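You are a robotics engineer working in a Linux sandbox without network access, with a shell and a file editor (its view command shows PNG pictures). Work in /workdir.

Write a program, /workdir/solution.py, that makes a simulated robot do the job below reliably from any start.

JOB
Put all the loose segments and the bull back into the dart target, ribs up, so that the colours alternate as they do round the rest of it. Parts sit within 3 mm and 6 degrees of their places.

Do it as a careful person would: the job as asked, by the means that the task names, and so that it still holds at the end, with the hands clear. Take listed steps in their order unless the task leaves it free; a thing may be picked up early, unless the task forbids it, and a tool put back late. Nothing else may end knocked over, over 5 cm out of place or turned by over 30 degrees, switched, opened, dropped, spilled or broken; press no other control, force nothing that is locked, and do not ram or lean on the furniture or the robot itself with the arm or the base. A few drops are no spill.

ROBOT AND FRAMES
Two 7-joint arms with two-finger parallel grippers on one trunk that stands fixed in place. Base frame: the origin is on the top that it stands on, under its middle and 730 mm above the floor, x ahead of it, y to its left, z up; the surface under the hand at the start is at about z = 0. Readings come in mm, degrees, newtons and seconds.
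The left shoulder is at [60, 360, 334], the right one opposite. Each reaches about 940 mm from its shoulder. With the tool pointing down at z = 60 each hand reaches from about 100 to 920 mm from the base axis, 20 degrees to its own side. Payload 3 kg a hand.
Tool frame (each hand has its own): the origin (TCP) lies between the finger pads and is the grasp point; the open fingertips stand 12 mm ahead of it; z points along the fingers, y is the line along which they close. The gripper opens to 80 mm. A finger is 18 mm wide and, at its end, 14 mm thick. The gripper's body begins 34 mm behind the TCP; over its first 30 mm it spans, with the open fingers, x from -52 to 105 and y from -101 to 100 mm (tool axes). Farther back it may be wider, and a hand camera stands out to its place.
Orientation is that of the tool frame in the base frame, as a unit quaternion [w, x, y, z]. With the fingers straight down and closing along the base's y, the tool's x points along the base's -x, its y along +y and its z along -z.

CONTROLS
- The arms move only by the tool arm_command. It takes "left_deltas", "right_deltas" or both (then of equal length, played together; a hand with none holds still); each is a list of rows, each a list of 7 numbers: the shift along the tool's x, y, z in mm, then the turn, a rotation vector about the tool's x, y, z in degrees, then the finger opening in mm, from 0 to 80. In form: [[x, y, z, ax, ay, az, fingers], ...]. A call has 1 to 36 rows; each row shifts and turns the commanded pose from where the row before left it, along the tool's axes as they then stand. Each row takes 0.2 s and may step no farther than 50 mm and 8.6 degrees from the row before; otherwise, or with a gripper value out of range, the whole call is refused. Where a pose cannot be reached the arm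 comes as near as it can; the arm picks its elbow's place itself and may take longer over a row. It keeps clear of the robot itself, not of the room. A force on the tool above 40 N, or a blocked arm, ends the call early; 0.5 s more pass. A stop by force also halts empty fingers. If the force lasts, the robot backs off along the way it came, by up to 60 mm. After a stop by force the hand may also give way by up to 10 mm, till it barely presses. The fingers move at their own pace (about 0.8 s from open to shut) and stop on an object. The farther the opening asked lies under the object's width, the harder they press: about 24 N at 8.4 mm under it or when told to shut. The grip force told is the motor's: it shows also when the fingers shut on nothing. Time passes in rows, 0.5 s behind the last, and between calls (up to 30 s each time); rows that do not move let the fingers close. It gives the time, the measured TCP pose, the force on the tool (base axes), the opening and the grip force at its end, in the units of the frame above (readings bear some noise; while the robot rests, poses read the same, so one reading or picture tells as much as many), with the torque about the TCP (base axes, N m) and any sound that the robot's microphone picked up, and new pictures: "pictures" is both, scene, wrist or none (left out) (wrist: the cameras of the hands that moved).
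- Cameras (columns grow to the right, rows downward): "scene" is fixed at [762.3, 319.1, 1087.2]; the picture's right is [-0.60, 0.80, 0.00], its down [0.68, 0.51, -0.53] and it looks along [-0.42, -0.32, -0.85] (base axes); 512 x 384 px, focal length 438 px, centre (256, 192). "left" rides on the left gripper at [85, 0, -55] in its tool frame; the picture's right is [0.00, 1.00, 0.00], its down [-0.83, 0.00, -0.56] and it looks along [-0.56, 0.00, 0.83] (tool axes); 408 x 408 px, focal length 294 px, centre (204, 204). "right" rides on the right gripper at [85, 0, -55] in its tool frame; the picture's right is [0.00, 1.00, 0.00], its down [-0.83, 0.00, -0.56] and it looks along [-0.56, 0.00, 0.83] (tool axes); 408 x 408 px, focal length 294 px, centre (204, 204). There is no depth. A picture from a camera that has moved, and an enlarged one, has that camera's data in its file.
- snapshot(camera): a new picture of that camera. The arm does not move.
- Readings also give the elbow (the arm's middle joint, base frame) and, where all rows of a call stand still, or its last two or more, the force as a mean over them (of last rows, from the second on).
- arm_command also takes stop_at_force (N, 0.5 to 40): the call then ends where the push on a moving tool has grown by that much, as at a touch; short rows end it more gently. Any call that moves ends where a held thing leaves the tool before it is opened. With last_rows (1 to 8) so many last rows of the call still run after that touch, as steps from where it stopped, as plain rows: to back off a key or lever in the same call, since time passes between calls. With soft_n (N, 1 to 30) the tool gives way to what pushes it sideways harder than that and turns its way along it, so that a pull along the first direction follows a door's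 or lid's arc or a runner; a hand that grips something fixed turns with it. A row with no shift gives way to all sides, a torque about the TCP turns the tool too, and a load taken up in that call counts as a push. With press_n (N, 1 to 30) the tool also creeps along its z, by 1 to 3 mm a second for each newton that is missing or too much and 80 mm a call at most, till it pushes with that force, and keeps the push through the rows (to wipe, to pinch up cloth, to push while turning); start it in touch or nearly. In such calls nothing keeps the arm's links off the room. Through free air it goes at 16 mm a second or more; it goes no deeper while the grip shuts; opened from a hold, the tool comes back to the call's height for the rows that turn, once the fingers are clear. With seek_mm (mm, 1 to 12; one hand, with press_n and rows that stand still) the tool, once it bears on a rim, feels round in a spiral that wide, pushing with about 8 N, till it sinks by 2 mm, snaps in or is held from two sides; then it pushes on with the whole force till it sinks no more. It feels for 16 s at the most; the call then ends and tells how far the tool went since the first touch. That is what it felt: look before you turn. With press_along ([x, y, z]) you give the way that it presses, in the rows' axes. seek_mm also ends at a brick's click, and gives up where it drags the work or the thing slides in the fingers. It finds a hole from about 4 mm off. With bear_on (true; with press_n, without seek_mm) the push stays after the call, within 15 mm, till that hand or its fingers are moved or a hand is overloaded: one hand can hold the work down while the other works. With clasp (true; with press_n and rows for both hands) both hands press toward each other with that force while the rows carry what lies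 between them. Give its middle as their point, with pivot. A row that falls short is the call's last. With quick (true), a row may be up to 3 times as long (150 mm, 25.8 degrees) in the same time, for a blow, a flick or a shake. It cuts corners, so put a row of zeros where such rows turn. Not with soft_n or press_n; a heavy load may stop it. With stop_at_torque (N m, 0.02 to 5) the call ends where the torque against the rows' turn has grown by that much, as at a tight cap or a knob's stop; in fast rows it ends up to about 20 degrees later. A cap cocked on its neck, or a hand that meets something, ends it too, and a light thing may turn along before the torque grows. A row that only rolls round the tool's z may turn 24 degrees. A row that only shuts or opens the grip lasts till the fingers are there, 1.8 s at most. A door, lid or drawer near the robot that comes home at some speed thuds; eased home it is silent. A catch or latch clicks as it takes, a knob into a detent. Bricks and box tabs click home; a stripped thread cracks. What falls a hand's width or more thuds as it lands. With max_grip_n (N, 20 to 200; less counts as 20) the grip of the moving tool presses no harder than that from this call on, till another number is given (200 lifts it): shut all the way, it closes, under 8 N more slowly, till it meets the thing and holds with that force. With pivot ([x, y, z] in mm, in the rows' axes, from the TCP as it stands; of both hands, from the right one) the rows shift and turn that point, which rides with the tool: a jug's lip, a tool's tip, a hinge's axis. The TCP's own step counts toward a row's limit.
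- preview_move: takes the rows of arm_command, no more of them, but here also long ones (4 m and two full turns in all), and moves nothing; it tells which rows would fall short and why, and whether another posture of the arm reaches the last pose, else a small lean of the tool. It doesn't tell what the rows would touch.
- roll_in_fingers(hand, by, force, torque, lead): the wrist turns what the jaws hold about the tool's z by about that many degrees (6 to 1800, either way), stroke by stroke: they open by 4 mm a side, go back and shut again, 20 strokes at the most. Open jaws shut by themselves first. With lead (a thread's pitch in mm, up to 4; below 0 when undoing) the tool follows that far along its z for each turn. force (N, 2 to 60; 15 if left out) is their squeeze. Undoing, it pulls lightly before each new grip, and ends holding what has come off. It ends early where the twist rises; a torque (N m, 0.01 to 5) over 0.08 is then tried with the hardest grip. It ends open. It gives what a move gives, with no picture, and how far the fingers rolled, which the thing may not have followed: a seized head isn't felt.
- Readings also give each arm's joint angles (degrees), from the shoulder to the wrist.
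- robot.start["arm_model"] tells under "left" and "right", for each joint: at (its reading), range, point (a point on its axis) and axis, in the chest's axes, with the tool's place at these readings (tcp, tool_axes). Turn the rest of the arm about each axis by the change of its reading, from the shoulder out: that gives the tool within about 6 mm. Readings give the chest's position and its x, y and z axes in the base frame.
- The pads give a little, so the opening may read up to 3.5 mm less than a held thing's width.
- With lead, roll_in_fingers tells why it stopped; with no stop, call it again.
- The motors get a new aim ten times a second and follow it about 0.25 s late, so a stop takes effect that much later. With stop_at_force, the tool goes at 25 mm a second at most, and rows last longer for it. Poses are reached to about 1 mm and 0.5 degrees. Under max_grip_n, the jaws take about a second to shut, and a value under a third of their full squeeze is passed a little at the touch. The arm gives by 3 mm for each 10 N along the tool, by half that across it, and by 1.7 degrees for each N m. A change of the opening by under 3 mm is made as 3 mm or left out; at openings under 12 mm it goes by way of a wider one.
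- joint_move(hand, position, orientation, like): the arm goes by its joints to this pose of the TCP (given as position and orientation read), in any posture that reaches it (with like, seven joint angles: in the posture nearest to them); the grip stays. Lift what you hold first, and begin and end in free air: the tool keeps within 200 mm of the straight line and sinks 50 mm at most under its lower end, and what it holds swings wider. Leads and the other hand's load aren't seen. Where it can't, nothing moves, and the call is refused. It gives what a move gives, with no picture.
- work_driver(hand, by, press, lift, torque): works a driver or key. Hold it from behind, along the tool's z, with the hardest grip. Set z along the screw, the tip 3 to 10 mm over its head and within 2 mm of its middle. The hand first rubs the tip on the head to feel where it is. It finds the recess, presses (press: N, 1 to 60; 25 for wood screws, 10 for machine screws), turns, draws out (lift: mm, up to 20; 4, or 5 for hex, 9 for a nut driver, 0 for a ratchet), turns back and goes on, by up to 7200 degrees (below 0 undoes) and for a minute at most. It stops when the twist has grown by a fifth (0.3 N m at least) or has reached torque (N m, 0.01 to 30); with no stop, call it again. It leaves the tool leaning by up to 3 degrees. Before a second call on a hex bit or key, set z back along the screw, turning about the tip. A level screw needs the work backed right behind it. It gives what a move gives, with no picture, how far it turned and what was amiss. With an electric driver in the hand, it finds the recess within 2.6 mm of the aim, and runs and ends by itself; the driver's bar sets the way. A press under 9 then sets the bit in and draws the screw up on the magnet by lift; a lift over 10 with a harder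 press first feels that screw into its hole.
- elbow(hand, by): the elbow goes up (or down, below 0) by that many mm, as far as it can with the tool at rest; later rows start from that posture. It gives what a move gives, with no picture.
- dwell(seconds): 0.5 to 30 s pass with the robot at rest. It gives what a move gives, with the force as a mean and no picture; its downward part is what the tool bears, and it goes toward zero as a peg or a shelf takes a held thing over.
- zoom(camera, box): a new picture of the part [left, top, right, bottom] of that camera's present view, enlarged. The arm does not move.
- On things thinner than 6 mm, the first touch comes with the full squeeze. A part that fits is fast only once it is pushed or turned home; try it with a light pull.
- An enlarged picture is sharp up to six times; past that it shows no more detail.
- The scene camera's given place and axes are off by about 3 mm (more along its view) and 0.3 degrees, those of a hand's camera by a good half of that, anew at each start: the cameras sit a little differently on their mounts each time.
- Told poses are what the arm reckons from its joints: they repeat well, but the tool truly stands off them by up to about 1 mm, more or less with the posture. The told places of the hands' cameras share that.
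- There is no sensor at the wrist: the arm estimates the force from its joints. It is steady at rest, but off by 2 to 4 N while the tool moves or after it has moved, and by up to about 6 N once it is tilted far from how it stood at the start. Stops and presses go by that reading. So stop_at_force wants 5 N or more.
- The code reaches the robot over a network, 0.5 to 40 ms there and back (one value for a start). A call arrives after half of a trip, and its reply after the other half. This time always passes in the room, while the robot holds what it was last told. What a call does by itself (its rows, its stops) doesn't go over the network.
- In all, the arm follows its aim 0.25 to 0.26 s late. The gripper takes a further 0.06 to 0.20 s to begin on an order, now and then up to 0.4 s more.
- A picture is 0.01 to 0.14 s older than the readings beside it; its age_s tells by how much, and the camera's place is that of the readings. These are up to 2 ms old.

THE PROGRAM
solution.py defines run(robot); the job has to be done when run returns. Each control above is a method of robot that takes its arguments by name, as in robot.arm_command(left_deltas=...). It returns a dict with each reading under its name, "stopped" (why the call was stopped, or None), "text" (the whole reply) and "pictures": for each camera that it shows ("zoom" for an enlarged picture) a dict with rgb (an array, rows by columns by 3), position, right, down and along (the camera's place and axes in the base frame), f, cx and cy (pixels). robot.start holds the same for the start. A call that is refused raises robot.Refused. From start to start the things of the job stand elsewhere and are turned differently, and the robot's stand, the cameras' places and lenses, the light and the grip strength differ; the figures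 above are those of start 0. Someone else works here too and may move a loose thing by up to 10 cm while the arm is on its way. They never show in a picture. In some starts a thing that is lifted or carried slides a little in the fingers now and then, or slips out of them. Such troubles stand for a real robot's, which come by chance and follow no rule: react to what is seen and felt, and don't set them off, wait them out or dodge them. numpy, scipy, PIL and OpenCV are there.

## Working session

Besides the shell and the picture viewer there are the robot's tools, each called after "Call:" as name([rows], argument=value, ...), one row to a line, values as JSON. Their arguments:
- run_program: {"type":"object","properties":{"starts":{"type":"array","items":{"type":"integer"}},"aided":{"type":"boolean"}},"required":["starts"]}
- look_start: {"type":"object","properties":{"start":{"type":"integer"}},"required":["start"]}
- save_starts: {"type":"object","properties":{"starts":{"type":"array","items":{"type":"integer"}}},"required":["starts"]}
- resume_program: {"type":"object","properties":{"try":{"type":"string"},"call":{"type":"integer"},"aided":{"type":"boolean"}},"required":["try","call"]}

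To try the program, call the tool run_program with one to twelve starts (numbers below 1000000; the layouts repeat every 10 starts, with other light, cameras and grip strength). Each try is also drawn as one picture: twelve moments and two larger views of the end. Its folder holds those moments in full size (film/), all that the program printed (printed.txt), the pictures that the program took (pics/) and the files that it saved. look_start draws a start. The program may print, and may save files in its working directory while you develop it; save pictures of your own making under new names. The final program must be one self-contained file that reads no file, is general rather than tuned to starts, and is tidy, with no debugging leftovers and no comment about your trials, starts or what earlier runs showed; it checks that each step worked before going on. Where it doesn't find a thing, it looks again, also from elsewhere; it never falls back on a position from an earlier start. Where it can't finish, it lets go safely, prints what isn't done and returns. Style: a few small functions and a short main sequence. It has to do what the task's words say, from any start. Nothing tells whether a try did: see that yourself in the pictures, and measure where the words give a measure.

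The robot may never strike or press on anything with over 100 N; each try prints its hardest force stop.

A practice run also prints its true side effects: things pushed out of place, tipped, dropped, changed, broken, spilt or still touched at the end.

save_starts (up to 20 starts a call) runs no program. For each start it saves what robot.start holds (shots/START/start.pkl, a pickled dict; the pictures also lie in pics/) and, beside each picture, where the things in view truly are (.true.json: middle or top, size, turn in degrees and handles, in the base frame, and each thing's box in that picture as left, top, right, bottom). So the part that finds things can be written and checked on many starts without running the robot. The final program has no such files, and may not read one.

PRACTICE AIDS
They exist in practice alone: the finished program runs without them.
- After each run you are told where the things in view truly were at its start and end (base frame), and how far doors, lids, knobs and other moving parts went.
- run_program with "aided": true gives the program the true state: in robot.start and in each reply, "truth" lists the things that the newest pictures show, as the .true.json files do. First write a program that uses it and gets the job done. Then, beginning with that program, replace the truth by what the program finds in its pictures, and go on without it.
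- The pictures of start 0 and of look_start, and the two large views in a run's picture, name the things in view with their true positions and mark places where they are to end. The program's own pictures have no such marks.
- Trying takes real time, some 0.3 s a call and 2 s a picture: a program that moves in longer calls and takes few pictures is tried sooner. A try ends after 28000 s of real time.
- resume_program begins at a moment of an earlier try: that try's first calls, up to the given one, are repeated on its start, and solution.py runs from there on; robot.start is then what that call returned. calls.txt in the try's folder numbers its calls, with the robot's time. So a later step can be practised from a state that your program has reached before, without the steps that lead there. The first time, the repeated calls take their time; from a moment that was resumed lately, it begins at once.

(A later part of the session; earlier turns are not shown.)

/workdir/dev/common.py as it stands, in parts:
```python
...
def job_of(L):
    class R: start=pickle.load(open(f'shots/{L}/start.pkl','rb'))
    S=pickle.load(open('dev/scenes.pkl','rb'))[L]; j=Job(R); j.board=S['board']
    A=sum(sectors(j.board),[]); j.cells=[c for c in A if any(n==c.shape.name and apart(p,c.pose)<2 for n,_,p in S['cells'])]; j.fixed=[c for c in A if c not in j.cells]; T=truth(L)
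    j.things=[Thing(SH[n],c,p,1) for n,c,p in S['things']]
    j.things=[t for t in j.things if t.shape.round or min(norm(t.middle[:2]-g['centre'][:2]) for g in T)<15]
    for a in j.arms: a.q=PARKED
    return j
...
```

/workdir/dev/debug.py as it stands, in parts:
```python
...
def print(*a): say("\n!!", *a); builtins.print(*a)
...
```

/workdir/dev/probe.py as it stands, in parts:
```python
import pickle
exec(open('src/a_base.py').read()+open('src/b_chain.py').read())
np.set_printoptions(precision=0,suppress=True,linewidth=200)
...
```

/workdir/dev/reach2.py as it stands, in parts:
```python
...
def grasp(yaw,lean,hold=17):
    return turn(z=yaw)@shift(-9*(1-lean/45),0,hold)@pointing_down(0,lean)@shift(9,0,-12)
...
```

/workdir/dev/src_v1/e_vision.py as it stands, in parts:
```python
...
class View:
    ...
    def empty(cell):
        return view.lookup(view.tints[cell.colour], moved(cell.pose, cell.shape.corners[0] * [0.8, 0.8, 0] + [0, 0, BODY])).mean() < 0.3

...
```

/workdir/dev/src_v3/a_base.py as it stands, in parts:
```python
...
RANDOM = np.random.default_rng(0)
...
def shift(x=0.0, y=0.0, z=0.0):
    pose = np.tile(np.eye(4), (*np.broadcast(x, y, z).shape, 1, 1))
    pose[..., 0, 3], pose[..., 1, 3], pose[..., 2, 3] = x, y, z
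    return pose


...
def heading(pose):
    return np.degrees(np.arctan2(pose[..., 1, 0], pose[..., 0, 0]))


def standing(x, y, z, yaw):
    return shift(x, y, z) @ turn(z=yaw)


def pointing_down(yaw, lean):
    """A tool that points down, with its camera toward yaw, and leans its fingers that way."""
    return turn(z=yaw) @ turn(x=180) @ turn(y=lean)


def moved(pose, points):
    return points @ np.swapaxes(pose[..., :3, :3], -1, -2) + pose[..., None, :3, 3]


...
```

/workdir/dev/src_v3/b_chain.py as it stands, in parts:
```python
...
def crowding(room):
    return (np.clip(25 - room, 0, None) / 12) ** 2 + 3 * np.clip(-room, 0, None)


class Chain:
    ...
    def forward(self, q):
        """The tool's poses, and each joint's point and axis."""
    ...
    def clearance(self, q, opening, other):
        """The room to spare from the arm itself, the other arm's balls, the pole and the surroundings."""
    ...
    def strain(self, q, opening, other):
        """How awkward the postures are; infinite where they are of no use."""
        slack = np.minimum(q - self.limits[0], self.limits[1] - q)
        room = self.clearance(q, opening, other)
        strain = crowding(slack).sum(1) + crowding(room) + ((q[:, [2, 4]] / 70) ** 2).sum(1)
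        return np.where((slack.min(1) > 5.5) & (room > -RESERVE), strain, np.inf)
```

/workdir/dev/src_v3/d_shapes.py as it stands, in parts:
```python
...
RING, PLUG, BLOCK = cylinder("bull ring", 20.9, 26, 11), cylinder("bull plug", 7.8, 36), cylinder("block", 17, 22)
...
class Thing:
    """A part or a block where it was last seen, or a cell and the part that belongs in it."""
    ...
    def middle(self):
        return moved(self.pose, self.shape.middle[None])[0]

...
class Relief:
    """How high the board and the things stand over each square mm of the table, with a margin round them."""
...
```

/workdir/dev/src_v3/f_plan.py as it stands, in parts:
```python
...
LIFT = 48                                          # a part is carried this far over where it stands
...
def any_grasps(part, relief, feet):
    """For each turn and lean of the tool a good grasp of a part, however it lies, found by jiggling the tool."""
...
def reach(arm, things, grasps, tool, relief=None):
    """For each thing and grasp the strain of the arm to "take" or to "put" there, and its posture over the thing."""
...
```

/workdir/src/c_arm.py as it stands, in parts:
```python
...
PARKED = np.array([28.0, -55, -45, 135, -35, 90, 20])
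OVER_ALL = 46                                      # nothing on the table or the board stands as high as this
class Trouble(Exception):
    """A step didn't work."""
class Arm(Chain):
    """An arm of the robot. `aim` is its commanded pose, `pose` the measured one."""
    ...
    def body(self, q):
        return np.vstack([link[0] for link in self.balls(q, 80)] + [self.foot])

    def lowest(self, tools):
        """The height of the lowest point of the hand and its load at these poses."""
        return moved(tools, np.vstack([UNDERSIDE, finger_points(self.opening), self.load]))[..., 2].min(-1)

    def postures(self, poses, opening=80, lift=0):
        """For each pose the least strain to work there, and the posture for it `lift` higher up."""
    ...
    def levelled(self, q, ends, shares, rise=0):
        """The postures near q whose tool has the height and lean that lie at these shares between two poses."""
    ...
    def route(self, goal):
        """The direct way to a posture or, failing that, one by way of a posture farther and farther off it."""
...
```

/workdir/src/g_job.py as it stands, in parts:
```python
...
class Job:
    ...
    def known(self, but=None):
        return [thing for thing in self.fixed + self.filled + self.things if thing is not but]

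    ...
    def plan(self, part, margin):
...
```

```bash
cd /workdir && cat dev/plan.py dev/pockets.py; cat dev/scenes.py | head -30
```

```text
exec(open('dev/common.py').read())
def desc(m):
    t=m.part.pose@m.grasp.take; u=m.goal.pose@m.grasp.put; ln=lambda t:round(np.degrees(np.arcsin(t[2,0])))
    return f'{m.part} {m.arm.name[0]} y{heading(t)-heading(m.part.pose):.0f} l{ln(t)}>{ln(u)} r{np.degrees(np.arcsin(t[2,1])):.0f} z{t[2,3]:.0f} w{m.grasp.width:.0f}/{m.grasp.opening:.0f} c{m.grasp.cost:.0f}/{m.cost:.0f}'
for L in map(int,sys.argv[1:]):
    j=job_of(L); t0=time.time(); out=[]
    for _ in range(60):
        m=j.next_move()
        if not m: break
        relay=apart(m.goal.pose,j.board)>RIM
        if m.cost>11: out.append(desc(m)+'R'*int(relay))
        j.spots.append(m.part.middle[:2])
        if relay: m.part.pose=m.goal.pose
        else: j.things.remove(m.part); c=[c for c in j.cells if c.like(m.part) and apart(c.pose,m.goal.pose)<1][0]; j.cells.remove(c); j.filled.append(c)
    print(L,'moves',_,'%.0fs'%(time.time()-t0),'LEFT',[f'{t} {heading(t.pose):.0f}' for t in j.things if t.shape is not BLOCK],'\n    ',out,flush=True)
exec(open('dev/common.py').read())
seed,N=int(sys.argv[1]),int(sys.argv[2]); rng=np.random.default_rng(seed); J={L:job_of(L) for L in (0,1,5,7,8)}
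for j in J.values(): j.blocks=[t for t in j.things if t.shape is BLOCK]; j.filled=j.cells
def sample_case():
    while True:
        L=rng.choice([0,0,0,0,0,1,1,5,7,8]); j=J[L]; sh=[NARROW,SHORT,WIDE,LONG][rng.integers(4)] if rng.random()<.89 else [RING,PLUG][rng.integers(2)]
        m=np.array([rng.uniform(10,220),rng.uniform(-520,520)]); pose=standing(*m,0,rng.uniform(0,360))@shift(*-sh.middle[:2]); pts=moved(pose,sh.corners[0])[:,:2]; f=[60,360*np.sign(m[1])]
        if (115<norm(m-f)<150 or 105<norm(m)<150) and norm(m)>105 and norm(pts-f,axis=1).min()>96 and norm(pts,axis=1).min()>75 and norm(pts-j.board[:2,3],axis=1).min()>235 and min(norm(m-b.middle[:2]) for b in j.blocks)>50 and (abs(m[1])<400 or m[0]>85): return L,Thing(sh,'red',pose)
out=[]
for _ in range(N):
    L,p=sample_case(); j=J[L]; j.things=j.blocks+[p]; res=None
    for k,margin in enumerate((4,2,2,2)):
        R=Relief(j.board,j.known(),margin); G=top_grasps(p.shape)+any_grasps(p,R,np.vstack([a.foot for a in j.arms]))
        s=np.min([reach(a,[p],G,'take',R)[0][0] for a in j.arms],0)+[g.cost for g in G]
        if np.isfinite(s).any(): res=(k,s.min()); break
    out.append((L,p.shape.name,p.pose,res))
    if not res or res[0]>0: print(L,p.shape.name,p.middle[:2].round(),round(heading(p.pose)),'foot %.0f pole %.0f'%(norm(p.middle[:2]-[60,360*np.sign(p.middle[1])]),norm(p.middle[:2])),res,flush=True)
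pickle.dump(out,open(f'/tmp/pockets{seed}.pkl','wb')); print('infeasible',sum(o[3] is None for o in out),'of',N)
exec(open('dev/common.py').read())
out={}
for s in range(10,20):
    P=pickle.load(open(f'runs/011_start{s}/survey.pkl','rb')); d=pickle.load(open(f'shots/{s}/start.pkl','rb'))
    ch={h:Chain(d,h) for h in('left','right')}
    B,m=rough_board(View(P.pop('scene')[0])); views={}
    for k,(p,ql,qr) in P.items():
        v=View(p); h='left' if k[1]>0 else 'right'; v.hide_fingers(ch[h].forward(ql if h=='left' else qr)[0][0],80)
        v.hide_balls(np.vstack([ch['left'].foot,ch['right'].foot,POLE])); views[k]=v
    v=views[460,170 if B[1,3]>0 else -170]; B1,m1=rough_board(v); B2,sc=fit_board(v,B1,4)
    class R: start=d
    j=Job(R); j.board=standing(*B2[:2,3],0,heading(B2)); cells=empty_cells(v,B2)
    for c in cells: c.pose=j.board@inv(B2)@c.pose
    for v in views.values(): j.observe(v)
    out[s-10]=dict(board=j.board,cells=[(c.shape.name,c.colour,c.pose) for c in cells],things=[(c.shape.name,c.colour,c.pose) for c in j.things])
    print(s,len(cells),len([t for t in j.things if t.shape is not BLOCK]),len(j.things),[str(t) for t in j.things if t.shape in (RING,PLUG)], [len([t for t in j.things if t.like(c)])-len([t for t in cells if t.like(c)]) for c in cells])
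pickle.dump(out,open('dev/scenes.pkl','wb'))
```

```bash
cd /workdir && cat > dev/mkroutes.py <<'E'
exec(open('dev/common.py').read())
seed=int(sys.argv[1]); rng=np.random.default_rng(seed); J={L:job_of(L) for L in (0,1,5,7,8)}
for j in J.values():
    j.blocks=[t for t in j.things if t.shape is BLOCK]; j.spots=[t.middle[:2] for t in j.things if t.shape is not BLOCK]
def sample_case():
    while True:
        L=rng.choice([0,1,5,5,7,8]); j=J[L]; c=j.cells[rng.integers(len(j.cells))]; sh=c.shape
        m=np.array([rng.uniform(-60,220),rng.uniform(-620,620)])
        if L==5 and rng.random()<.3: m=np.array([-20,-215.])+rng.normal(0,5,2)
        pose=standing(*m,0,rng.uniform(0,360))@shift(*-sh.middle[:2]); pts=moved(pose,sh.corners[0])[:,:2]; f=[60,360*np.sign(m[1])]
        if (115<norm(m-f)<250 or 105<norm(m)<150) and norm(m)>105 and norm(pts-f,axis=1).min()>96 and norm(pts,axis=1).min()>75 and norm(pts-j.board[:2,3],axis=1).min()>235 and min(norm(m-b.middle[:2]) for b in j.blocks)>50 and (m[0]>40 or 150<abs(m[1])<235): return L,Thing(sh,c.colour,pose)
out=[]; t0=time.time()
while time.time()-t0<420:
    L,p=sample_case(); j=J[L]; j.things=j.blocks+[p]; m=j.plan(p,4) or j.plan(p,2)
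    if not m: print('noplan',L,p,flush=True); continue
    out.append(dict(L=L,part=str(p),arm=m.arm.name,q=m.postures,load=moved(inv(m.grasp.hold),np.vstack(p.shape.corners)),opening=80 if m.arm.clearance(m.postures[0],80,m.arm.other.body(PARKED))[0]>0 else m.grasp.opening))
pickle.dump(out,open(f'dev/routes{seed}.pkl','wb')); print(len(out))
E
cat > dev/routes.py <<'E'
exec(open('dev/common.py').read())
if len(sys.argv)>2: exec(open(sys.argv[2]).read())
C=pickle.load(open(f'dev/routes{sys.argv[1]}.pkl','rb')); J={L:job_of(L) for L in (0,1,5,7,8)}; R=[]
for c in C:
    a=J[c['L']].arms[c['arm']=='right']; a.other.q=PARKED; res=[]
    for s,g,load,op in ((PARKED,c['q'][0],np.empty((0,3)),c['opening']),(c['q'][0],c['q'][1],c['load'],0)):
        a.q,a.load,a.opening=s,load,op; t=time.process_time()
        try: w=a.route(g); res.append((1,time.process_time()-t,a.forward(w)[0][:,2,3].max(),abs(np.diff([s]+w,axis=0)).max(1).sum(),len(w)))
        except Trouble: res.append((0,time.process_time()-t,0,0,0))
    R.append(res)
    if not all(r[0] for r in res) or res[1][2]>200: print(c['L'],c['part'],c['arm'],np.round(res,1).tolist(),flush=True)
R=np.array(R); print(len(R),'fails',(R[...,0]==0).sum(0),'time',R[...,1].mean(0),R[...,1].max(0),'z',np.percentile(R[:,1,2],[50,80,90,97,100]),'len',R[...,3].mean(0),R[...,3].max(0))
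E
export OMP_NUM_THREADS=1 OPENBLAS_NUM_THREADS=1; (python dev/mkroutes.py 1 & python dev/mkroutes.py 2; wait) 2>&1 | tail -20
```

```text
noplan 1 yellow narrow segment at -25, -237
49
59
```

```bash
cd /workdir && export OMP_NUM_THREADS=1 OPENBLAS_NUM_THREADS=1; (python dev/routes.py 1 > /tmp/r1 & python dev/routes.py 2 > /tmp/r2; wait); cat /tmp/r1 /tmp/r2
```

```text
5 black wide segment at -22, -218 right [[1.0, 2.2, 362.3, 177.5, 2.0], [0.0, 1.8, 0.0, 0.0, 0.0]]
5 green short ring segment at -17, -211 right [[0.0, 3.1, 0.0, 0.0, 0.0], [0.0, 1.9, 0.0, 0.0, 0.0]]
5 black narrow segment at -52, 171 left [[1.0, 2.2, 382.6, 197.4, 2.0], [0.0, 1.7, 0.0, 0.0, 0.0]]
5 green bull ring at -25, -208 right [[0.0, 3.0, 0.0, 0.0, 0.0], [0.0, 2.1, 0.0, 0.0, 0.0]]
5 red short ring segment at -10, -214 right [[0.0, 3.0, 0.0, 0.0, 0.0], [0.0, 1.8, 0.0, 0.0, 0.0]]
5 red short ring segment at -23, -216 right [[0.0, 3.0, 0.0, 0.0, 0.0], [0.0, 2.1, 0.0, 0.0, 0.0]]
5 yellow narrow segment at -23, -228 right [[1.0, 2.2, 409.9, 179.8, 2.0], [0.0, 1.8, 0.0, 0.0, 0.0]]
5 black wide segment at -17, -211 right [[0.0, 3.2, 0.0, 0.0, 0.0], [0.0, 1.8, 0.0, 0.0, 0.0]]
5 black narrow segment at -13, -206 right [[1.0, 2.6, 452.7, 186.6, 2.0], [0.0, 1.9, 0.0, 0.0, 0.0]]
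5 red long ring segment at -15, -212 right [[1.0, 1.6, 318.2, 154.3, 2.0], [0.0, 2.0, 0.0, 0.0, 0.0]]
0 red short ring segment at -23, -215 right [[0.0, 3.1, 0.0, 0.0, 0.0], [0.0, 1.6, 0.0, 0.0, 0.0]]
5 green short ring segment at -16, -218 right [[1.0, 2.3, 415.9, 168.3, 2.0], [0.0, 2.0, 0.0, 0.0, 0.0]]
59 fails [ 6 12] time [0.56 0.42] [3.15 2.12] z [ 65.32  87.43  93.32 106.49 143.14] len [102.33  81.3 ] [197.37 215.82]
5 yellow wide segment at -19, -218 right [[0.0, 2.8, 0.0, 0.0, 0.0], [0.0, 2.0, 0.0, 0.0, 0.0]]
5 black narrow segment at -13, -219 right [[0.0, 3.0, 0.0, 0.0, 0.0], [0.0, 1.8, 0.0, 0.0, 0.0]]
5 black narrow segment at -19, -230 right [[1.0, 2.9, 387.3, 161.3, 2.0], [0.0, 1.9, 0.0, 0.0, 0.0]]
5 red long ring segment at -16, -217 right [[0.0, 2.9, 0.0, 0.0, 0.0], [0.0, 2.0, 0.0, 0.0, 0.0]]
5 yellow narrow segment at -14, -228 right [[1.0, 1.6, 252.6, 125.6, 3.0], [0.0, 1.9, 0.0, 0.0, 0.0]]
5 yellow wide segment at -22, -210 right [[1.0, 1.7, 354.6, 182.2, 2.0], [0.0, 1.0, 0.0, 0.0, 0.0]]
5 red long ring segment at -25, -219 right [[1.0, 1.3, 451.4, 204.3, 2.0], [0.0, 0.9, 0.0, 0.0, 0.0]]
5 black narrow segment at -25, -209 right [[0.0, 1.5, 0.0, 0.0, 0.0], [0.0, 1.0, 0.0, 0.0, 0.0]]
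5 green long ring segment at -53, -221 right [[0.0, 1.4, 0.0, 0.0, 0.0], [0.0, 1.0, 0.0, 0.0, 0.0]]
5 red short ring segment at -18, -202 right [[1.0, 1.0, 274.2, 195.0, 2.0], [0.0, 1.0, 0.0, 0.0, 0.0]]
5 black wide segment at -18, -207 right [[1.0, 1.6, 378.6, 176.3, 2.0], [0.0, 0.9, 0.0, 0.0, 0.0]]
5 green short ring segment at -16, -222 right [[1.0, 0.8, 328.9, 196.2, 2.0], [0.0, 1.3, 0.0, 0.0, 0.0]]
8 yellow narrow segment at -38, 187 left [[1.0, 1.6, 398.5, 157.3, 2.0], [0.0, 1.4, 0.0, 0.0, 0.0]]
5 red long ring segment at -34, -212 right [[1.0, 1.0, 321.3, 180.7, 2.0], [0.0, 1.4, 0.0, 0.0, 0.0]]
5 yellow wide segment at -22, -208 right [[0.0, 2.0, 0.0, 0.0, 0.0], [0.0, 1.5, 0.0, 0.0, 0.0]]
8 black narrow segment at -64, 212 left [[1.0, 2.1, 301.3, 168.5, 2.0], [0.0, 1.4, 0.0, 0.0, 0.0]]
49 fails [ 6 16] time [0.6  0.46] [2.96 2.03] z [ 63.78  72.9   85.34  87.6  110.21] len [100.81  58.31] [204.3  180.93]
```

```bash
cd /workdir && cat > dev/r2.py <<'E'
def route(self, goal):
    """The direct way to a posture or, failing that, one that is grown from both ends by way of postures off it."""
    direct, ends = self.leg(self.q, goal), self.forward([self.q, goal])[0]
    if direct:
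        return direct
    trees = [[self.q]], [[goal]]
    for spread in np.linspace(8, 60, N):
        shares = RANDOM.uniform(0, 1, 20)
        middles = np.clip(self.q + shares[:, None] * (goal - self.q) + RANDOM.normal(0, spread, (20, 7)), *self.limits)
        if spread < LEV: middles = self.levelled(middles, ends, shares, RANDOM.uniform(0, RISE * spread, 20))
        strain = self.strain(middles, self.opening, self.other.body(self.other.q)) + 1e9*(self.lowest(self.forward(middles)[0])<OVER_ALL)
        if not strain.min() < 1e8: continue
        middle = middles[(strain+abs(middles-(self.q+goal)/2).max(1)/K).argmin()]
        ways = []
        for tree in trees:
            way = min(tree, key=lambda way: abs(way[-1] - middle)[:6].sum())
            leg = self.leg(way[-1], middle)
            if leg:
                tree.append(way + leg); ways.append(way + leg)
        if len(ways) == 2:
            return ways[0][1:] + ways[1][-2::-1]
    raise Trouble(f"the {self.name} arm finds no clear way")
Arm.route=route
N,LEV,RISE,K=[float(x) for x in sys.argv[3:7]]; N=int(N)
E
export OMP_NUM_THREADS=1 OPENBLAS_NUM_THREADS=1; (python dev/routes.py 1 dev/r2.py 150 99 6 10 > /tmp/r1 & python dev/routes.py 1 dev/r2.py 150 30 6 10 > /tmp/r2; wait); cat /tmp/r1 /tmp/r2
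```

```text
5 black wide segment at -22, -218 right [[1.0, 3.8, 518.6, 408.0, 13.0], [0.0, 5.8, 0.0, 0.0, 0.0]]
5 green short ring segment at -17, -211 right [[1.0, 4.9, 636.9, 402.9, 14.0], [0.0, 5.7, 0.0, 0.0, 0.0]]
5 black narrow segment at -52, 171 left [[0.0, 5.0, 0.0, 0.0, 0.0], [0.0, 4.4, 0.0, 0.0, 0.0]]
5 green bull ring at -25, -208 right [[1.0, 5.4, 451.6, 244.3, 10.0], [0.0, 7.3, 0.0, 0.0, 0.0]]
5 red short ring segment at -10, -214 right [[0.0, 5.8, 0.0, 0.0, 0.0], [0.0, 5.4, 0.0, 0.0, 0.0]]
5 red short ring segment at -23, -216 right [[0.0, 5.1, 0.0, 0.0, 0.0], [0.0, 4.3, 0.0, 0.0, 0.0]]
5 yellow narrow segment at -23, -228 right [[1.0, 2.5, 479.3, 230.3, 9.0], [0.0, 4.5, 0.0, 0.0, 0.0]]
5 black wide segment at -17, -211 right [[1.0, 3.6, 338.1, 200.1, 11.0], [0.0, 4.1, 0.0, 0.0, 0.0]]
5 black narrow segment at -13, -206 right [[0.0, 4.0, 0.0, 0.0, 0.0], [0.0, 4.2, 0.0, 0.0, 0.0]]
5 red long ring segment at -15, -212 right [[1.0, 3.4, 561.4, 284.1, 9.0], [0.0, 5.6, 0.0, 0.0, 0.0]]
0 red short ring segment at -23, -215 right [[1.0, 3.0, 417.7, 269.4, 8.0], [0.0, 5.8, 0.0, 0.0, 0.0]]
5 green short ring segment at -16, -218 right [[1.0, 3.9, 624.7, 303.2, 12.0], [0.0, 5.1, 0.0, 0.0, 0.0]]
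59 fails [ 4 12] time [0.9  1.13] [5.8  7.28] z [ 65.32  87.73 112.93 126.06 142.1 ] len [125.14  86.06] [408.02 244.26]
5 black wide segment at -22, -218 right [[0.0, 6.1, 0.0, 0.0, 0.0], [0.0, 4.1, 0.0, 0.0, 0.0]]
5 green short ring segment at -17, -211 right [[1.0, 4.1, 700.2, 412.5, 14.0], [0.0, 3.5, 0.0, 0.0, 0.0]]
5 black narrow segment at -52, 171 left [[1.0, 2.5, 685.6, 353.0, 10.0], [1.0, 2.7, 663.3, 378.7, 10.0]]
5 red short ring segment at 28, -232 left [[1.0, 0.0, 257.4, 112.1, 2.0], [1.0, 3.0, 216.6, 281.7, 11.0]]
5 green bull ring at -25, -208 right [[1.0, 4.1, 833.5, 270.0, 10.0], [0.0, 6.1, 0.0, 0.0, 0.0]]
5 red short ring segment at -10, -214 right [[0.0, 6.0, 0.0, 0.0, 0.0], [0.0, 5.8, 0.0, 0.0, 0.0]]
5 red short ring segment at -23, -216 right [[1.0, 4.2, 515.3, 330.4, 12.0], [0.0, 6.0, 0.0, 0.0, 0.0]]
5 yellow narrow segment at -23, -228 right [[1.0, 2.7, 833.9, 337.0, 7.0], [0.0, 4.1, 0.0, 0.0, 0.0]]
5 black wide segment at -17, -211 right [[0.0, 3.5, 0.0, 0.0, 0.0], [1.0, 3.5, 828.7, 506.1, 16.0]]
5 black narrow segment at -13, -206 right [[0.0, 5.8, 0.0, 0.0, 0.0], [0.0, 6.2, 0.0, 0.0, 0.0]]
5 red long ring segment at -15, -212 right [[1.0, 3.4, 420.4, 341.0, 10.0], [0.0, 5.1, 0.0, 0.0, 0.0]]
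0 red short ring segment at -23, -215 right [[1.0, 3.6, 719.2, 301.1, 9.0], [0.0, 5.0, 0.0, 0.0, 0.0]]
5 green short ring segment at -16, -218 right [[1.0, 3.0, 726.0, 284.5, 10.0], [1.0, 3.6, 989.3, 362.4, 14.0]]
59 fails [4 9] time [0.87 1.07] [6.15 6.17] z [ 70.84  91.66 113.78 706.33 989.35] len [130.17 108.74] [412.49 506.09]
```

```bash
cd /workdir && python - <<'E'
exec(open('dev/common.py').read())
np.set_printoptions(precision=0)
j=job_of(5); print(j.arms[0].limits, j.arms[1].limits)
for s in (1,2):
  for c in pickle.load(open(f'dev/routes{s}.pkl','rb')):
    if abs(c['q'][0][0])>65 or float(c['part'].split(' at ')[1].split(',')[0])<20: print(c['L'],c['part'][-24:],c['arm'],c['q'][0],c['q'][1])
E
```

```text
[[-164.  -99. -164.   30. -164.  -33. -209.]
 [ 164.   99.  164.  174.  164.  179.  119.]] [[-164.  -99. -164.   30. -164.  -33. -209.]
 [ 164.   99.  164.  174.  164.  179.  119.]]
5 ide segment at -22, -218 right [143.  16.  -5. 156. -17.  73.  -7.] [ 28.  42.  -2. 100.  -6.  99.  -5.]
7 ring segment at 68, -543 right [-109.    9.    5.  163.   22.   57.    5.] [ 53.  62.  -2.  61.  -5. 106.  -8.]
5 ing segment at -17, -211 right [120.   6.   0. 163.   2.  61.   0.] [ 20.  35.   1. 110.   4.  85.   4.]
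5 rrow segment at -52, 171 left [134.   1.  -3. 164. -14.  52.  -6.] [42. 60.  7. 62. 20. 85. 40.]
8 t ring segment at 0, 172 left [151.   3. -52. 168.  26.  48.   4.] [ 26.  23.  -1. 131.  -3.  64.  -3.]
7 ing segment at 105, -590 right [-95.   9.   5. 159.  22.  53.   8.] [52. 54. -1. 75. -5. 93. -7.]
7 ide segment at -14, -154 left [ 72.  25.  21. 131.  45.  28.  82.] [ 34.  25.   1. 123.   5.  58.   7.]
7  wide segment at 45, -99 left [ 75.  24.   9. 130.  27.  49.  30.] [ 27.  29.   3. 120.  15.  59.  19.]
5 ring segment at 28, -232 left [ 91.  30.   8. 128.  55.   3. -73.] [  52.   61.    1.   60.    2.   81. -173.]
5 n bull ring at -25, -208 right [129.   4.  -2. 165. -10.  56.  -3.] [ 26.  33.  -1. 113.  -4.  80.  -4.]
5 ing segment at -10, -214 right [123.   6.  -2. 166.  -7.  54.  -2.] [ 26.  35.  -1. 112.  -3.  79.  -3.]
8 ring segment at 46, -147 left [  74.   22.   14.  133.   33.   30. -121.] [  57.   13.    5.  143.   16.   43. -159.]
0 arrow segment at 76, 596 left [-94.  14.   3. 153.   9.  63.   4.] [ 26.  32.  -1. 118.  -3.  79.  -3.]
1 wide segment at 165, 162 right [ 79.  23.   0. 130.   0.  26. -52.] [ 62.  -0.   0. 168.   0.  12. -91.]
5 ing segment at -23, -216 right [117.   0.   0. 167.   2.  54.   1.] [ 26.  31.  -1. 115.  -3.  76.  -3.]
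1 ed bull plug at 163, 213 right [ 70.  26.   9. 126.  16.  19. -61.] [  34.    4.    3.  155.   10.   34. -162.]
5 ring segment at 57, -519 right [-68.   6.  -5. 168. -25.  55.  -4.] [ 26.  36.  -1. 110.  -3.  83.  -3.]
7 ing segment at 113, -581 right [-74.   7.  -1. 161.  -4.  51.  -2.] [44. 50.  2. 82.  8. 85. 13.]
8 wide segment at 196, 211 right [ 77.  30.  -0. 119.   0.  31. -83.] [ 57.   2.  -0. 165.   0.  13. -24.]
5 ing segment at 206, -186 left [ 93.  27. -11. 134.  33.  -1. -16.] [  68.   -5.   -1.  168.   -8.   37. -186.]
5 ring segment at 102, 578 left [-100.   12.    6.  157.   23.   59.    7.] [ 72.  65. -12.  61. -29.  87. -46.]
0 rrow segment at 35, -557 right [-113.   10.    4.  161.   18.   58.    5.] [ 56.  62.  -8.  65. -23.  94. -34.]
0  ring segment at 47, 219 right [ 77.  28.   9. 127. -61.   9.  70.] [  42.   -2.   11.  166.   49.   29. -145.]
0  wide segment at 93, -89 left [  78.   19.    4.  134.   15.   45. -156.] [ 50.  25.  21. 135.  26.   4. -57.]
5 row segment at -23, -228 right [131.   8.  -2. 162. -10.  64.  -2.] [ 26.  39.  -1. 105.  -3.  91.  -3.]
5 ide segment at -17, -211 right [139.   7.  -6. 163. -26.  61.  -6.] [ 28.  38.  -2. 106.  -6.  90.  -5.]
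8 ring segment at 53, -185 left [  79.   22.   11.  136.   18.   17. -131.] [ 21.  20.  -1. 138.  -2.  16.  10.]
8 ing segment at 113, -572 right [-66.  16.  -3. 152. -10.  66.  -4.] [ -9.  39.  -2. 107.  -8.  88.  -7.]
5 row segment at -13, -206 right [133.   8.  -4. 162. -15.  64.  -4.] [ 14.  37.   3. 109.  12.  87.  11.]
5 ing segment at -15, -212 right [134.   8.  -4. 162. -14.  64.  -4.] [ 26.  38.  -1. 105.  -3.  90.  -3.]
1 ring segment at 27, -172 left [ 74.  26.  20. 134.  30.  12.  98.] [ 20.  19.   1. 137.   3.  42.   5.]
7  wide segment at 16, 157 right [ 79.  24.  12. 131.  28.  31.  47.] [ 51.  38.  -1. 102.  -3.  58.  -7.]
1  wide segment at 67, 486 left [-71.   6.  -2. 168. -12.  55.  -2.] [ 25.  38.  -1. 107.  -4.  85.  -4.]
0 ing segment at -23, -215 right [140.  11.  -4. 161. -17.  62.  -3.] [ 58.  52.   1.  81.   3. 101.   4.]
5 ing segment at -16, -218 right [139.  14.  -6. 158. -18.  68. -14.] [ 29.  40.  -2. 103.  -7.  94.  -6.]
0 rrow segment at -8, -177 left [  97.   23.    0.  131.   79.   22. -123.] [  28.   38.    1.   99.    7.   72. -169.]
5 ide segment at -19, -218 right [122.   6.  -1. 163.  -2.  62.  -3.] [ 19.  35.   2. 110.   6.  85.   5.]
5 row segment at -13, -219 right [122.   4.  -1. 167.  -4.  51.  -1.] [ 26.  34.  -1. 112.  -3.  76.  -3.]
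5 row segment at 136, -188 left [ 80.  28.   2. 127.   3.  19. -23.] [53. 43.  0. 98.  1. 33. -7.]
5 row segment at -19, -230 right [118.   4.   0. 165.   1.  52.  -0.] [ 20.  35.   1. 110.   4.  77.   4.]
1 rrow segment at 38, -168 left [ 71.  24.  14. 133.  29.  25.  66.] [ 24.  25.  -1. 127.  -2.  46.  -5.]
7 d bull plug at 112, -513 right [-72.   7.   0. 164.   1.  59.   0.] [ 48.  63.   1.  60.   2. 108.   3.]
7 ed bull plug at 109, 580 left [-78.  13.   0. 153.   1.  65.   0.] [ 22.  37.   5. 108.  20.  81.  19.]
5 ing segment at -16, -217 right [123.   6.  -1. 164.  -5.  61.  -1.] [ 26.  35.  -1. 109.  -3.  85.  -3.]
5 row segment at -14, -228 right [117.   4.   0. 167.   2.  51.   1.] [ 26.  34.  -1. 111.  -3.  76.  -3.]
5 ide segment at -22, -210 right [143.  11.  -5. 161. -20.  61.  -5.] [ 26.  41.  -1. 102.  -3.  91.  -3.]
5  ring segment at 71, 109 right [  86.   22.    2.  133.    6.   39. -167.] [  25.   18.   -1.  139.   -2.   37. -184.]
7 arrow segment at 77, 501 left [-85.   7.   0. 164.   1.  63.   0.] [ 22.  39.   5. 104.  19.  87.  18.]
5 ing segment at -25, -219 right [141.   9.  -6. 161. -22.  63. -11.] [ 30.  37.  -2. 106.  -8.  90.  -7.]
7 wide segment at 144, 507 left [-80.   8.   4. 165.  20.  56.   4.] [ 28.  40.  -1. 104.  -2.  86.  -2.]
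8 rrow segment at 75, -169 left [100.  26.  -7. 134.  45.  10. -60.] [  18.   26.    2.  126.    6.   42. -165.]
5 row segment at -25, -209 right [124.   9.  -1. 164.  -5.  58.  -1.] [ 26.  35.  -1. 112.  -3.  82.  -3.]
1 row segment at 143, -536 right [-71.  13.   1. 156.   5.  61.   2.] [ 49.  64.   5.  59.  13. 104.  20.]
5 ing segment at -53, -221 right [125.  11.   1. 160.   4.  59.   1.] [ 26.  37.  -1. 109.  -3.  84.  -3.]
0 wide segment at 78, -532 right [-75.  10.  -2. 161.  -8.  59.  -2.] [ 56.  64.  -8.  60. -23.  97. -34.]
5 ing segment at -18, -202 right [121.   0.  -1. 167.  -5.  54.  -3.] [ 20.  30.   1. 117.   4.  75.   4.]
5 rrow segment at 37, -141 left [ 76.  22.  14. 136.  24.  19. 101.] [55. 49. -1. 79. -2. 65. -7.]
7  ring segment at 77, 561 left [-93.  12.   2. 157.   7.  61.   2.] [ 28.  40.  -1. 104.  -2.  86.  -2.]
5 row segment at 159, -154 left [ 78.  26.   0. 128.   1.  28.  15.] [54. 46. -0. 91. -0. 45. -6.]
5 ide segment at -18, -207 right [140.   9.  -5. 163. -20.  58.  -5.] [ 24.  38.  -0. 106.  -0.  86.  -0.]
5  ring segment at 45, 605 left [-111.    9.    6.  158.   25.   52.    9.] [ 70.  59. -10.  70. -26.  78. -46.]
5 ing segment at -16, -222 right [141.   9.  -4. 164. -17.  57.  -4.] [ 29.  39.  -2. 106.  -7.  85.  -7.]
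8 rrow segment at -38, 187 left [127.  -0.  -1. 166.  -5.  52.  -2.] [ 32.   9.   0. 152.   2.  57.   1.]
5 ing segment at -34, -212 right [146.  15.  -4. 156. -18.  70.  -4.] [ 25.  44.  -1.  97.  -2. 100.  -2.]
5 ide segment at -22, -208 right [126.   4.  -2. 167.  -9.  52.  -2.] [ 26.  32.  -1. 116.  -3.  74.  -3.]
8 rrow segment at -64, 212 left [142.  10.  -3. 161. -14.  59.  -3.] [ 32.  18.   1. 145.   2.  67.   1.]
```

```bash
cd /workdir && python - <<'E'
def sub(f,a,b):
    s=open(f).read(); assert s.count(a)==1,(f,a,s.count(a)); open(f,'w').write(s.replace(a,b))
sub('src/b_chain.py','''        strain = crowding(slack).sum(1) + crowding(room) + ((q[:, [2, 4]] / 70) ** 2).sum(1)
''','''        behind_pole = q[:, 0] > 108                # from there no low way leads back
        strain = crowding(slack).sum(1) + crowding(room) + ((q[:, [2, 4]] / 70) ** 2).sum(1) + 60 * behind_pole
''')
E
sed -i 's/L,p=sample_case(); j=J\[L\]; j.things/L,p=sample_case()\n    if p.middle[0]>10: continue\n    j=J[L]; j.things/; s/<420/<240/' dev/mkroutes.py
export OMP_NUM_THREADS=1 OPENBLAS_NUM_THREADS=1; (python dev/mkroutes.py 3 & python dev/mkroutes.py 4; wait) 2>&1 | tail -20;  (python dev/routes.py 3 > /tmp/r1 & python dev/routes.py 4 > /tmp/r2; wait); cat /tmp/r1 /tmp/r2
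```

```text
26
29
5 yellow wide segment at -15, -220 right [[0.0, 3.2, 0.0, 0.0, 0.0], [0.0, 1.9, 0.0, 0.0, 0.0]]
5 green bull ring at -34, -210 right [[1.0, 2.8, 401.2, 177.7, 2.0], [0.0, 1.7, 0.0, 0.0, 0.0]]
5 red long ring segment at -17, -202 right [[0.0, 2.1, 0.0, 0.0, 0.0], [0.0, 1.2, 0.0, 0.0, 0.0]]
5 black wide segment at -20, -204 right [[0.0, 1.6, 0.0, 0.0, 0.0], [0.0, 1.0, 0.0, 0.0, 0.0]]
0 green bull ring at -54, 203 left [[0.0, 1.5, 0.0, 0.0, 0.0], [0.0, 1.0, 0.0, 0.0, 0.0]]
5 yellow wide segment at -22, -216 right [[0.0, 2.0, 0.0, 0.0, 0.0], [0.0, 0.9, 0.0, 0.0, 0.0]]
5 black narrow segment at -18, -227 right [[0.0, 2.0, 0.0, 0.0, 0.0], [0.0, 0.9, 0.0, 0.0, 0.0]]
5 yellow wide segment at -23, -209 right [[0.0, 1.9, 0.0, 0.0, 0.0], [0.0, 1.3, 0.0, 0.0, 0.0]]
5 black wide segment at -25, -208 right [[1.0, 1.7, 407.9, 186.1, 2.0], [0.0, 1.3, 0.0, 0.0, 0.0]]
5 black wide segment at -18, -219 right [[0.0, 2.2, 0.0, 0.0, 0.0], [0.0, 1.4, 0.0, 0.0, 0.0]]
5 yellow narrow segment at -26, -207 right [[0.0, 2.3, 0.0, 0.0, 0.0], [0.0, 1.3, 0.0, 0.0, 0.0]]
7 black wide segment at -49, -156 right [[0.0, 2.3, 0.0, 0.0, 0.0], [0.0, 1.2, 0.0, 0.0, 0.0]]
5 yellow narrow segment at -19, -222 right [[1.0, 1.3, 333.3, 166.4, 2.0], [0.0, 1.4, 0.0, 0.0, 0.0]]
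5 yellow wide segment at -27, -223 right [[1.0, 1.3, 261.9, 145.3, 2.0], [0.0, 1.3, 0.0, 0.0, 0.0]]
5 yellow wide segment at -19, -216 right [[0.0, 2.3, 0.0, 0.0, 0.0], [0.0, 1.2, 0.0, 0.0, 0.0]]
5 black wide segment at -16, -220 right [[0.0, 1.8, 0.0, 0.0, 0.0], [0.0, 1.2, 0.0, 0.0, 0.0]]
5 red short ring segment at -17, -217 right [[0.0, 2.7, 0.0, 0.0, 0.0], [0.0, 1.5, 0.0, 0.0, 0.0]]
5 red long ring segment at -19, -218 right [[1.0, 1.5, 368.3, 191.4, 2.0], [0.0, 1.4, 0.0, 0.0, 0.0]]
5 red long ring segment at -21, -217 right [[0.0, 2.0, 0.0, 0.0, 0.0], [0.0, 1.2, 0.0, 0.0, 0.0]]
5 black narrow segment at -5, -221 right [[1.0, 1.3, 267.0, 139.1, 2.0], [0.0, 1.1, 0.0, 0.0, 0.0]]
5 green long ring segment at -21, -210 right [[1.0, 2.3, 306.8, 186.0, 2.0], [0.0, 1.8, 0.0, 0.0, 0.0]]
5 green bull ring at -24, -218 right [[0.0, 2.8, 0.0, 0.0, 0.0], [0.0, 1.6, 0.0, 0.0, 0.0]]
5 black wide segment at -14, -214 right [[0.0, 2.9, 0.0, 0.0, 0.0], [0.0, 1.5, 0.0, 0.0, 0.0]]
7 black narrow segment at -35, -199 right [[0.0, 2.7, 0.0, 0.0, 0.0], [0.0, 1.4, 0.0, 0.0, 0.0]]
5 green short ring segment at -11, -216 right [[0.0, 2.6, 0.0, 0.0, 0.0], [0.0, 1.7, 0.0, 0.0, 0.0]]
26 fails [18 25] time [2.04 1.29] [3.21 1.95] z [ 0.    0.    0.   22.09 88.36] len [50.67  4.39] [191.37 114.16]
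5 yellow wide segment at -28, -214 right [[1.0, 2.4, 361.1, 153.8, 2.0], [0.0, 1.7, 0.0, 0.0, 0.0]]
5 green long ring segment at -23, -219 right [[0.0, 3.3, 0.0, 0.0, 0.0], [0.0, 1.9, 0.0, 0.0, 0.0]]
5 green long ring segment at -16, -217 right [[1.0, 2.8, 398.6, 184.0, 2.0], [0.0, 1.7, 0.0, 0.0, 0.0]]
8 yellow narrow segment at -40, 209 left [[0.0, 3.1, 0.0, 0.0, 0.0], [0.0, 1.9, 0.0, 0.0, 0.0]]
5 black wide segment at -15, -218 right [[1.0, 2.3, 344.9, 198.1, 3.0], [0.0, 1.7, 0.0, 0.0, 0.0]]
5 black wide segment at -17, -215 right [[0.0, 2.9, 0.0, 0.0, 0.0], [0.0, 1.8, 0.0, 0.0, 0.0]]
5 red bull plug at -19, -216 right [[0.0, 3.2, 0.0, 0.0, 0.0], [0.0, 2.0, 0.0, 0.0, 0.0]]
5 black narrow segment at -11, -206 right [[0.0, 2.9, 0.0, 0.0, 0.0], [0.0, 1.9, 0.0, 0.0, 0.0]]
5 red bull plug at -22, -210 right [[0.0, 2.8, 0.0, 0.0, 0.0], [0.0, 1.9, 0.0, 0.0, 0.0]]
5 red short ring segment at -23, -212 right [[1.0, 2.9, 354.5, 190.6, 2.0], [0.0, 1.8, 0.0, 0.0, 0.0]]
5 green short ring segment at -21, -209 right [[0.0, 3.2, 0.0, 0.0, 0.0], [0.0, 1.5, 0.0, 0.0, 0.0]]
0 green long ring segment at -36, 190 left [[0.0, 3.3, 0.0, 0.0, 0.0], [0.0, 1.9, 0.0, 0.0, 0.0]]
5 red short ring segment at -15, -231 left [[0.0, 4.3, 0.0, 0.0, 0.0], [0.0, 1.9, 0.0, 0.0, 0.0]]
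7 green long ring segment at -53, -152 right [[0.0, 3.2, 0.0, 0.0, 0.0], [0.0, 1.5, 0.0, 0.0, 0.0]]
5 black wide segment at -14, -219 right [[1.0, 2.9, 304.3, 159.2, 2.0], [0.0, 1.8, 0.0, 0.0, 0.0]]
5 black narrow segment at -14, -229 left [[0.0, 4.3, 0.0, 0.0, 0.0], [1.0, 1.3, 77.9, 153.1, 3.0]]
7 green long ring segment at -14, -231 right [[0.0, 3.2, 0.0, 0.0, 0.0], [0.0, 1.6, 0.0, 0.0, 0.0]]
5 green bull ring at -26, -217 right [[0.0, 3.1, 0.0, 0.0, 0.0], [0.0, 1.9, 0.0, 0.0, 0.0]]
5 black wide segment at -19, -216 right [[0.0, 1.8, 0.0, 0.0, 0.0], [0.0, 1.0, 0.0, 0.0, 0.0]]
8 black wide segment at -30, 198 left [[1.0, 1.0, 264.8, 127.7, 2.0], [0.0, 1.1, 0.0, 0.0, 0.0]]
5 green long ring segment at -13, -207 right [[1.0, 1.0, 290.4, 140.7, 2.0], [0.0, 1.1, 0.0, 0.0, 0.0]]
5 black wide segment at -16, -218 right [[1.0, 1.2, 374.4, 171.8, 2.0], [0.0, 1.0, 0.0, 0.0, 0.0]]
1 yellow narrow segment at 1, 173 left [[0.0, 1.8, 0.0, 0.0, 0.0], [0.0, 0.9, 0.0, 0.0, 0.0]]
8 green long ring segment at -11, -218 right [[0.0, 1.5, 0.0, 0.0, 0.0], [0.0, 0.7, 0.0, 0.0, 0.0]]
5 yellow narrow segment at -31, -211 right [[0.0, 1.6, 0.0, 0.0, 0.0], [0.0, 0.9, 0.0, 0.0, 0.0]]
5 black narrow segment at -14, -197 right [[1.0, 0.5, 316.5, 153.4, 2.0], [0.0, 1.0, 0.0, 0.0, 0.0]]
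5 red bull plug at -19, -220 right [[0.0, 1.8, 0.0, 0.0, 0.0], [0.0, 0.9, 0.0, 0.0, 0.0]]
1 red long ring segment at -34, -155 right [[0.0, 2.0, 0.0, 0.0, 0.0], [0.0, 1.2, 0.0, 0.0, 0.0]]
29 fails [19 27] time [2.42 1.44] [4.27 1.97] z [ 0.    0.    0.   79.49 87.73] len [53.78  8.12] [198.14 153.11]
```

```bash
cd /workdir && cat > dev/t.py <<'E'
exec(open('dev/common.py').read())
np.set_printoptions(precision=0)
j=job_of(5); p=min(j.things,key=lambda t:norm(t.middle[:2]-[-22,-215])); print(p,p.middle,heading(p.pose))
yaws=np.arange(120,281,10)
for a in j.arms[:1]:
  for at in (p.middle+[0,0,8],p.middle+[15,12,5]):
    print(at,'\n    ',yaws)
    for lean in range(14,66,6):
        s,q=a.postures(np.array([shift(*at)@pointing_down(y,lean) for y in yaws]),40,LIFT); print(lean,' ',np.minimum(s,999).astype(int))
j.spots=[t.middle[:2] for t in j.things if t.shape is not BLOCK]; j.things=[t for t in j.things if t.shape is BLOCK]+[p]
for margin in (4,4,4,2,2,2):
    R=Relief(j.board,j.known(),margin); G=any_grasps(p,R,np.vstack([a.foot for a in j.arms])); s=reach(j.arms[0],[p],G,'take',R)[0][0]
    print(margin,len(G),[(round(heading(p.pose@g.take)%360),round(np.degrees(np.arcsin((p.pose@g.take)[2,0]))),round(g.width),round(g.cost),round(x)) for g,x in zip(G,s) if np.isfinite(x)])
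print([(round(heading(p.pose@g.take)%360),round(np.degrees(np.arcsin((p.pose@g.take)[2,0]))),round(g.width),round(g.cost)) for g,x in zip(G,s)])
E
python dev/t.py; grep -h -A12 "black wide segment at -[12]" runs/0{14_start5,19_start25,26_start35}/dev.txt | grep "black wide segment at -[12]" | cut -c1-170
```

```text
black wide segment at -23, -216 [ -23. -216.   13.] 32.251825777450875
[ -23. -216.   21.] 
     [120 130 140 150 160 170 180 190 200 210 220 230 240 250 260 270 280]
14   [999 999 999 999 999 999 999 999 999 999 999 999 999 999 999 999 999]
20   [999 999 999 999 999 999 999 999 999 999 999 999 999 999 999 999 999]
26   [999 999 999 999 999 999 999 999 999 999 999 999 999 999 999 999 999]
32   [999 999 999 999 999 999 999 999 999 999 999 999 999 999 999 999 999]
38   [999 999 999 999 999 999 999 999 999 999 999 999 999 999 999 999 999]
44   [999 999 999 999 999 999 999 999 999 999 999 999 999 999 999 999 999]
50   [999 999 999 999 999 999 999 999 999 999 999 999 999 999 999 999 999]
56   [999 999 999 999 999 999 999 999 999 999 999 999 999 999 999 999 999]
62   [999 999 999 999 999 999 999 999 999 999 999 999 999 999 999 999 999]
[  -8. -204.   18.] 
     [120 130 140 150 160 170 180 190 200 210 220 230 240 250 260 270 280]
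14   [999 999 999 999 999 999 999 999 999 999 999 999 999 999 999 999 999]
20   [999 999 999 999 999 999 999 999 999 999 999 999 999 999 999 999 999]
26   [999 999 999 999 999 999 999 999 999 999 999 999 999 999 999 999 999]
32   [999 999 999 999 999 999 999 999 999 999 999 999 999 999 999 999 999]
38   [999 999 999 999 999 999 999 999 999 999 999 999 999 999 999 999 999]
44   [999 999 999 999 999 999 999 999 999 999 999 999 999 999 999 999 999]
50   [999 999 999 999 999 999 999 999 999 999 999 999 999 999 999 999 999]
56   [999 999 999 999 999 999 999 999 999 999 999 999 999 999 999 999 999]
62   [999 999 999 999 999 999 999 999 999 999 999 999 999 999 999 999 999]
4 44 [(314, 29, 40, 15, 5)]
4 42 [(227, 55, 12, 13, 8)]
4 39 []
2 43 []
2 44 []
2 46 []
[(43, -35, 30, 18), (41, -34, 28, 17), (47, -22, 28, 16), (47, -10, 9, 19), (107, -34, 59, 9), (107, -34, 59, 9), (107, -22, 57, 8), (107, -10, 56, 8), (122, -30, 53, 3), (122, -34, 53, 4), (122, -22, 53, 4), (122, -10, 53, 3), (121, 2, 39, 14), (137, -30, 58, 8), (137, -30, 58, 8), (137, -22, 55, 9), (137, -10, 42, 16), (137, 2, 53, 11), (197, 30, 31, 22), (197, 37, 9, 21), (225, 6, 29, 18), (225, 18, 28, 16), (226, 30, 52, 16), (223, 42, 52, 14), (214, 43, 29, 17), (225, 62, 11, 12), (235, 6, 29, 17), (231, 16, 28, 18), (230, 30, 13, 16), (236, 42, 12, 14), (235, 58, 12, 14), (287, 54, 40, 12), (287, 50, 57, 10), (317, 18, 42, 15), (303, 30, 53, 6), (302, 42, 53, 5), (302, 50, 53, 4), (302, 50, 53, 5), (323, 6, 55, 16), (319, 18, 43, 15), (322, 30, 58, 13), (317, 42, 55, 10), (317, 42, 56, 10), (317, 54, 25, 14), (17, -34, 31, 21), (17, -32, 31, 21)]
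[v72 t917 c525] black wide segment at -19, -215 r y270 l42>42 w53/67 c10.5 -> [ 455.8 -186.5] RELAY
!! black wide segment at -19, -215: the right arm finds no clear way
  search black wide segment at -19, -215 c 527 v 72
[v75 t944 c538] black wide segment at -20, -216 r y252 l53>54 w41/56 c19.2 -> [ 455.8 -186.5] RELAY refit [-0.5  0.2  0.2] .98 .33 .30 .31 T-0.1 w39.2
!! black wide segment at -20, -216: the right arm finds no clear way
  search black wide segment at -20, -215 c 550 v 76
[v79 t982 c558] black wide segment at -17, -217 l y204 l54>54 w11/31 c25.7 -> [ 455.8 -186.5] RELAY refit [-0.2  2.4 -0.4] .93 .45 .37 .39 T-0.5 w7.2 T3.3grep: runs/014_start5/dev.txt: No such file or directory
```

```bash
cd /workdir && cat > dev/t.py <<'E'
exec(open('dev/common.py').read())
np.set_printoptions(precision=0)
rng=np.random.default_rng(int(sys.argv[1]))
C=sum([pickle.load(open(f'dev/routes{s}.pkl','rb')) for s in (1,2,3,4)],[])
j=job_of(5); a=j.arms[1]; a.opening=80
B=[c['q'][0] for c in C if c['q'][0][0]>108 and c['arm']=='right'][::3]; print(len(B))
other=a.other.body(PARKED)
def straight(p,q):
    qs=np.linspace(p,q,25); return min(a.clearance(qs,80,other).min()-min(0,a.clearance([p,q],80,other).min()-1), 15), a.lowest(a.forward(qs)[0]).min()
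def score(v):
    r=np.array([straight(v,b)[0] for b in B]); return np.minimum(r,3).mean()+min(straight(v,PARKED)[0],10)-.3*min(a.strain(v[None],80,other)[0],100),r
best=np.array([110,-70,10,145,20,110,20.]); s,r=score(best)
t0=time.time()
while time.time()-t0<200:
    v=np.clip(best+rng.normal(0,rng.choice([3,8,20]),7)*(rng.random(7)<.5),*a.limits).round(); t,q=score(v)
    if t>s: best,s,r=v,t,q
print(best,s,r,straight(best,PARKED),a.forward(best)[0][0][:3,3],a.clearance(best,80,other),np.mean([a.leg(best,b) is not None for b in B]))
E
export OMP_NUM_THREADS=1 OPENBLAS_NUM_THREADS=1; python dev/t.py 1 & python dev/t.py 2; wait
```

```text
9
[108. -50.  26. 149.  -7. 118.   4.] 11.845230160621227 [ 1.  6.  1.  1. 10.  2.  2.  1. 11.] (15, np.float64(363.326455101609)) [ -25. -233.  403.] [32.] 1.0
9
[108. -51.  27. 149.  -3. 121.  21.] 11.844434242253879 [ 1.  6.  1.  1. 15.  2.  2.  1. 11.] (15, np.float64(355.51071502574644)) [ -32. -254.  401.] [26.] 1.0
```

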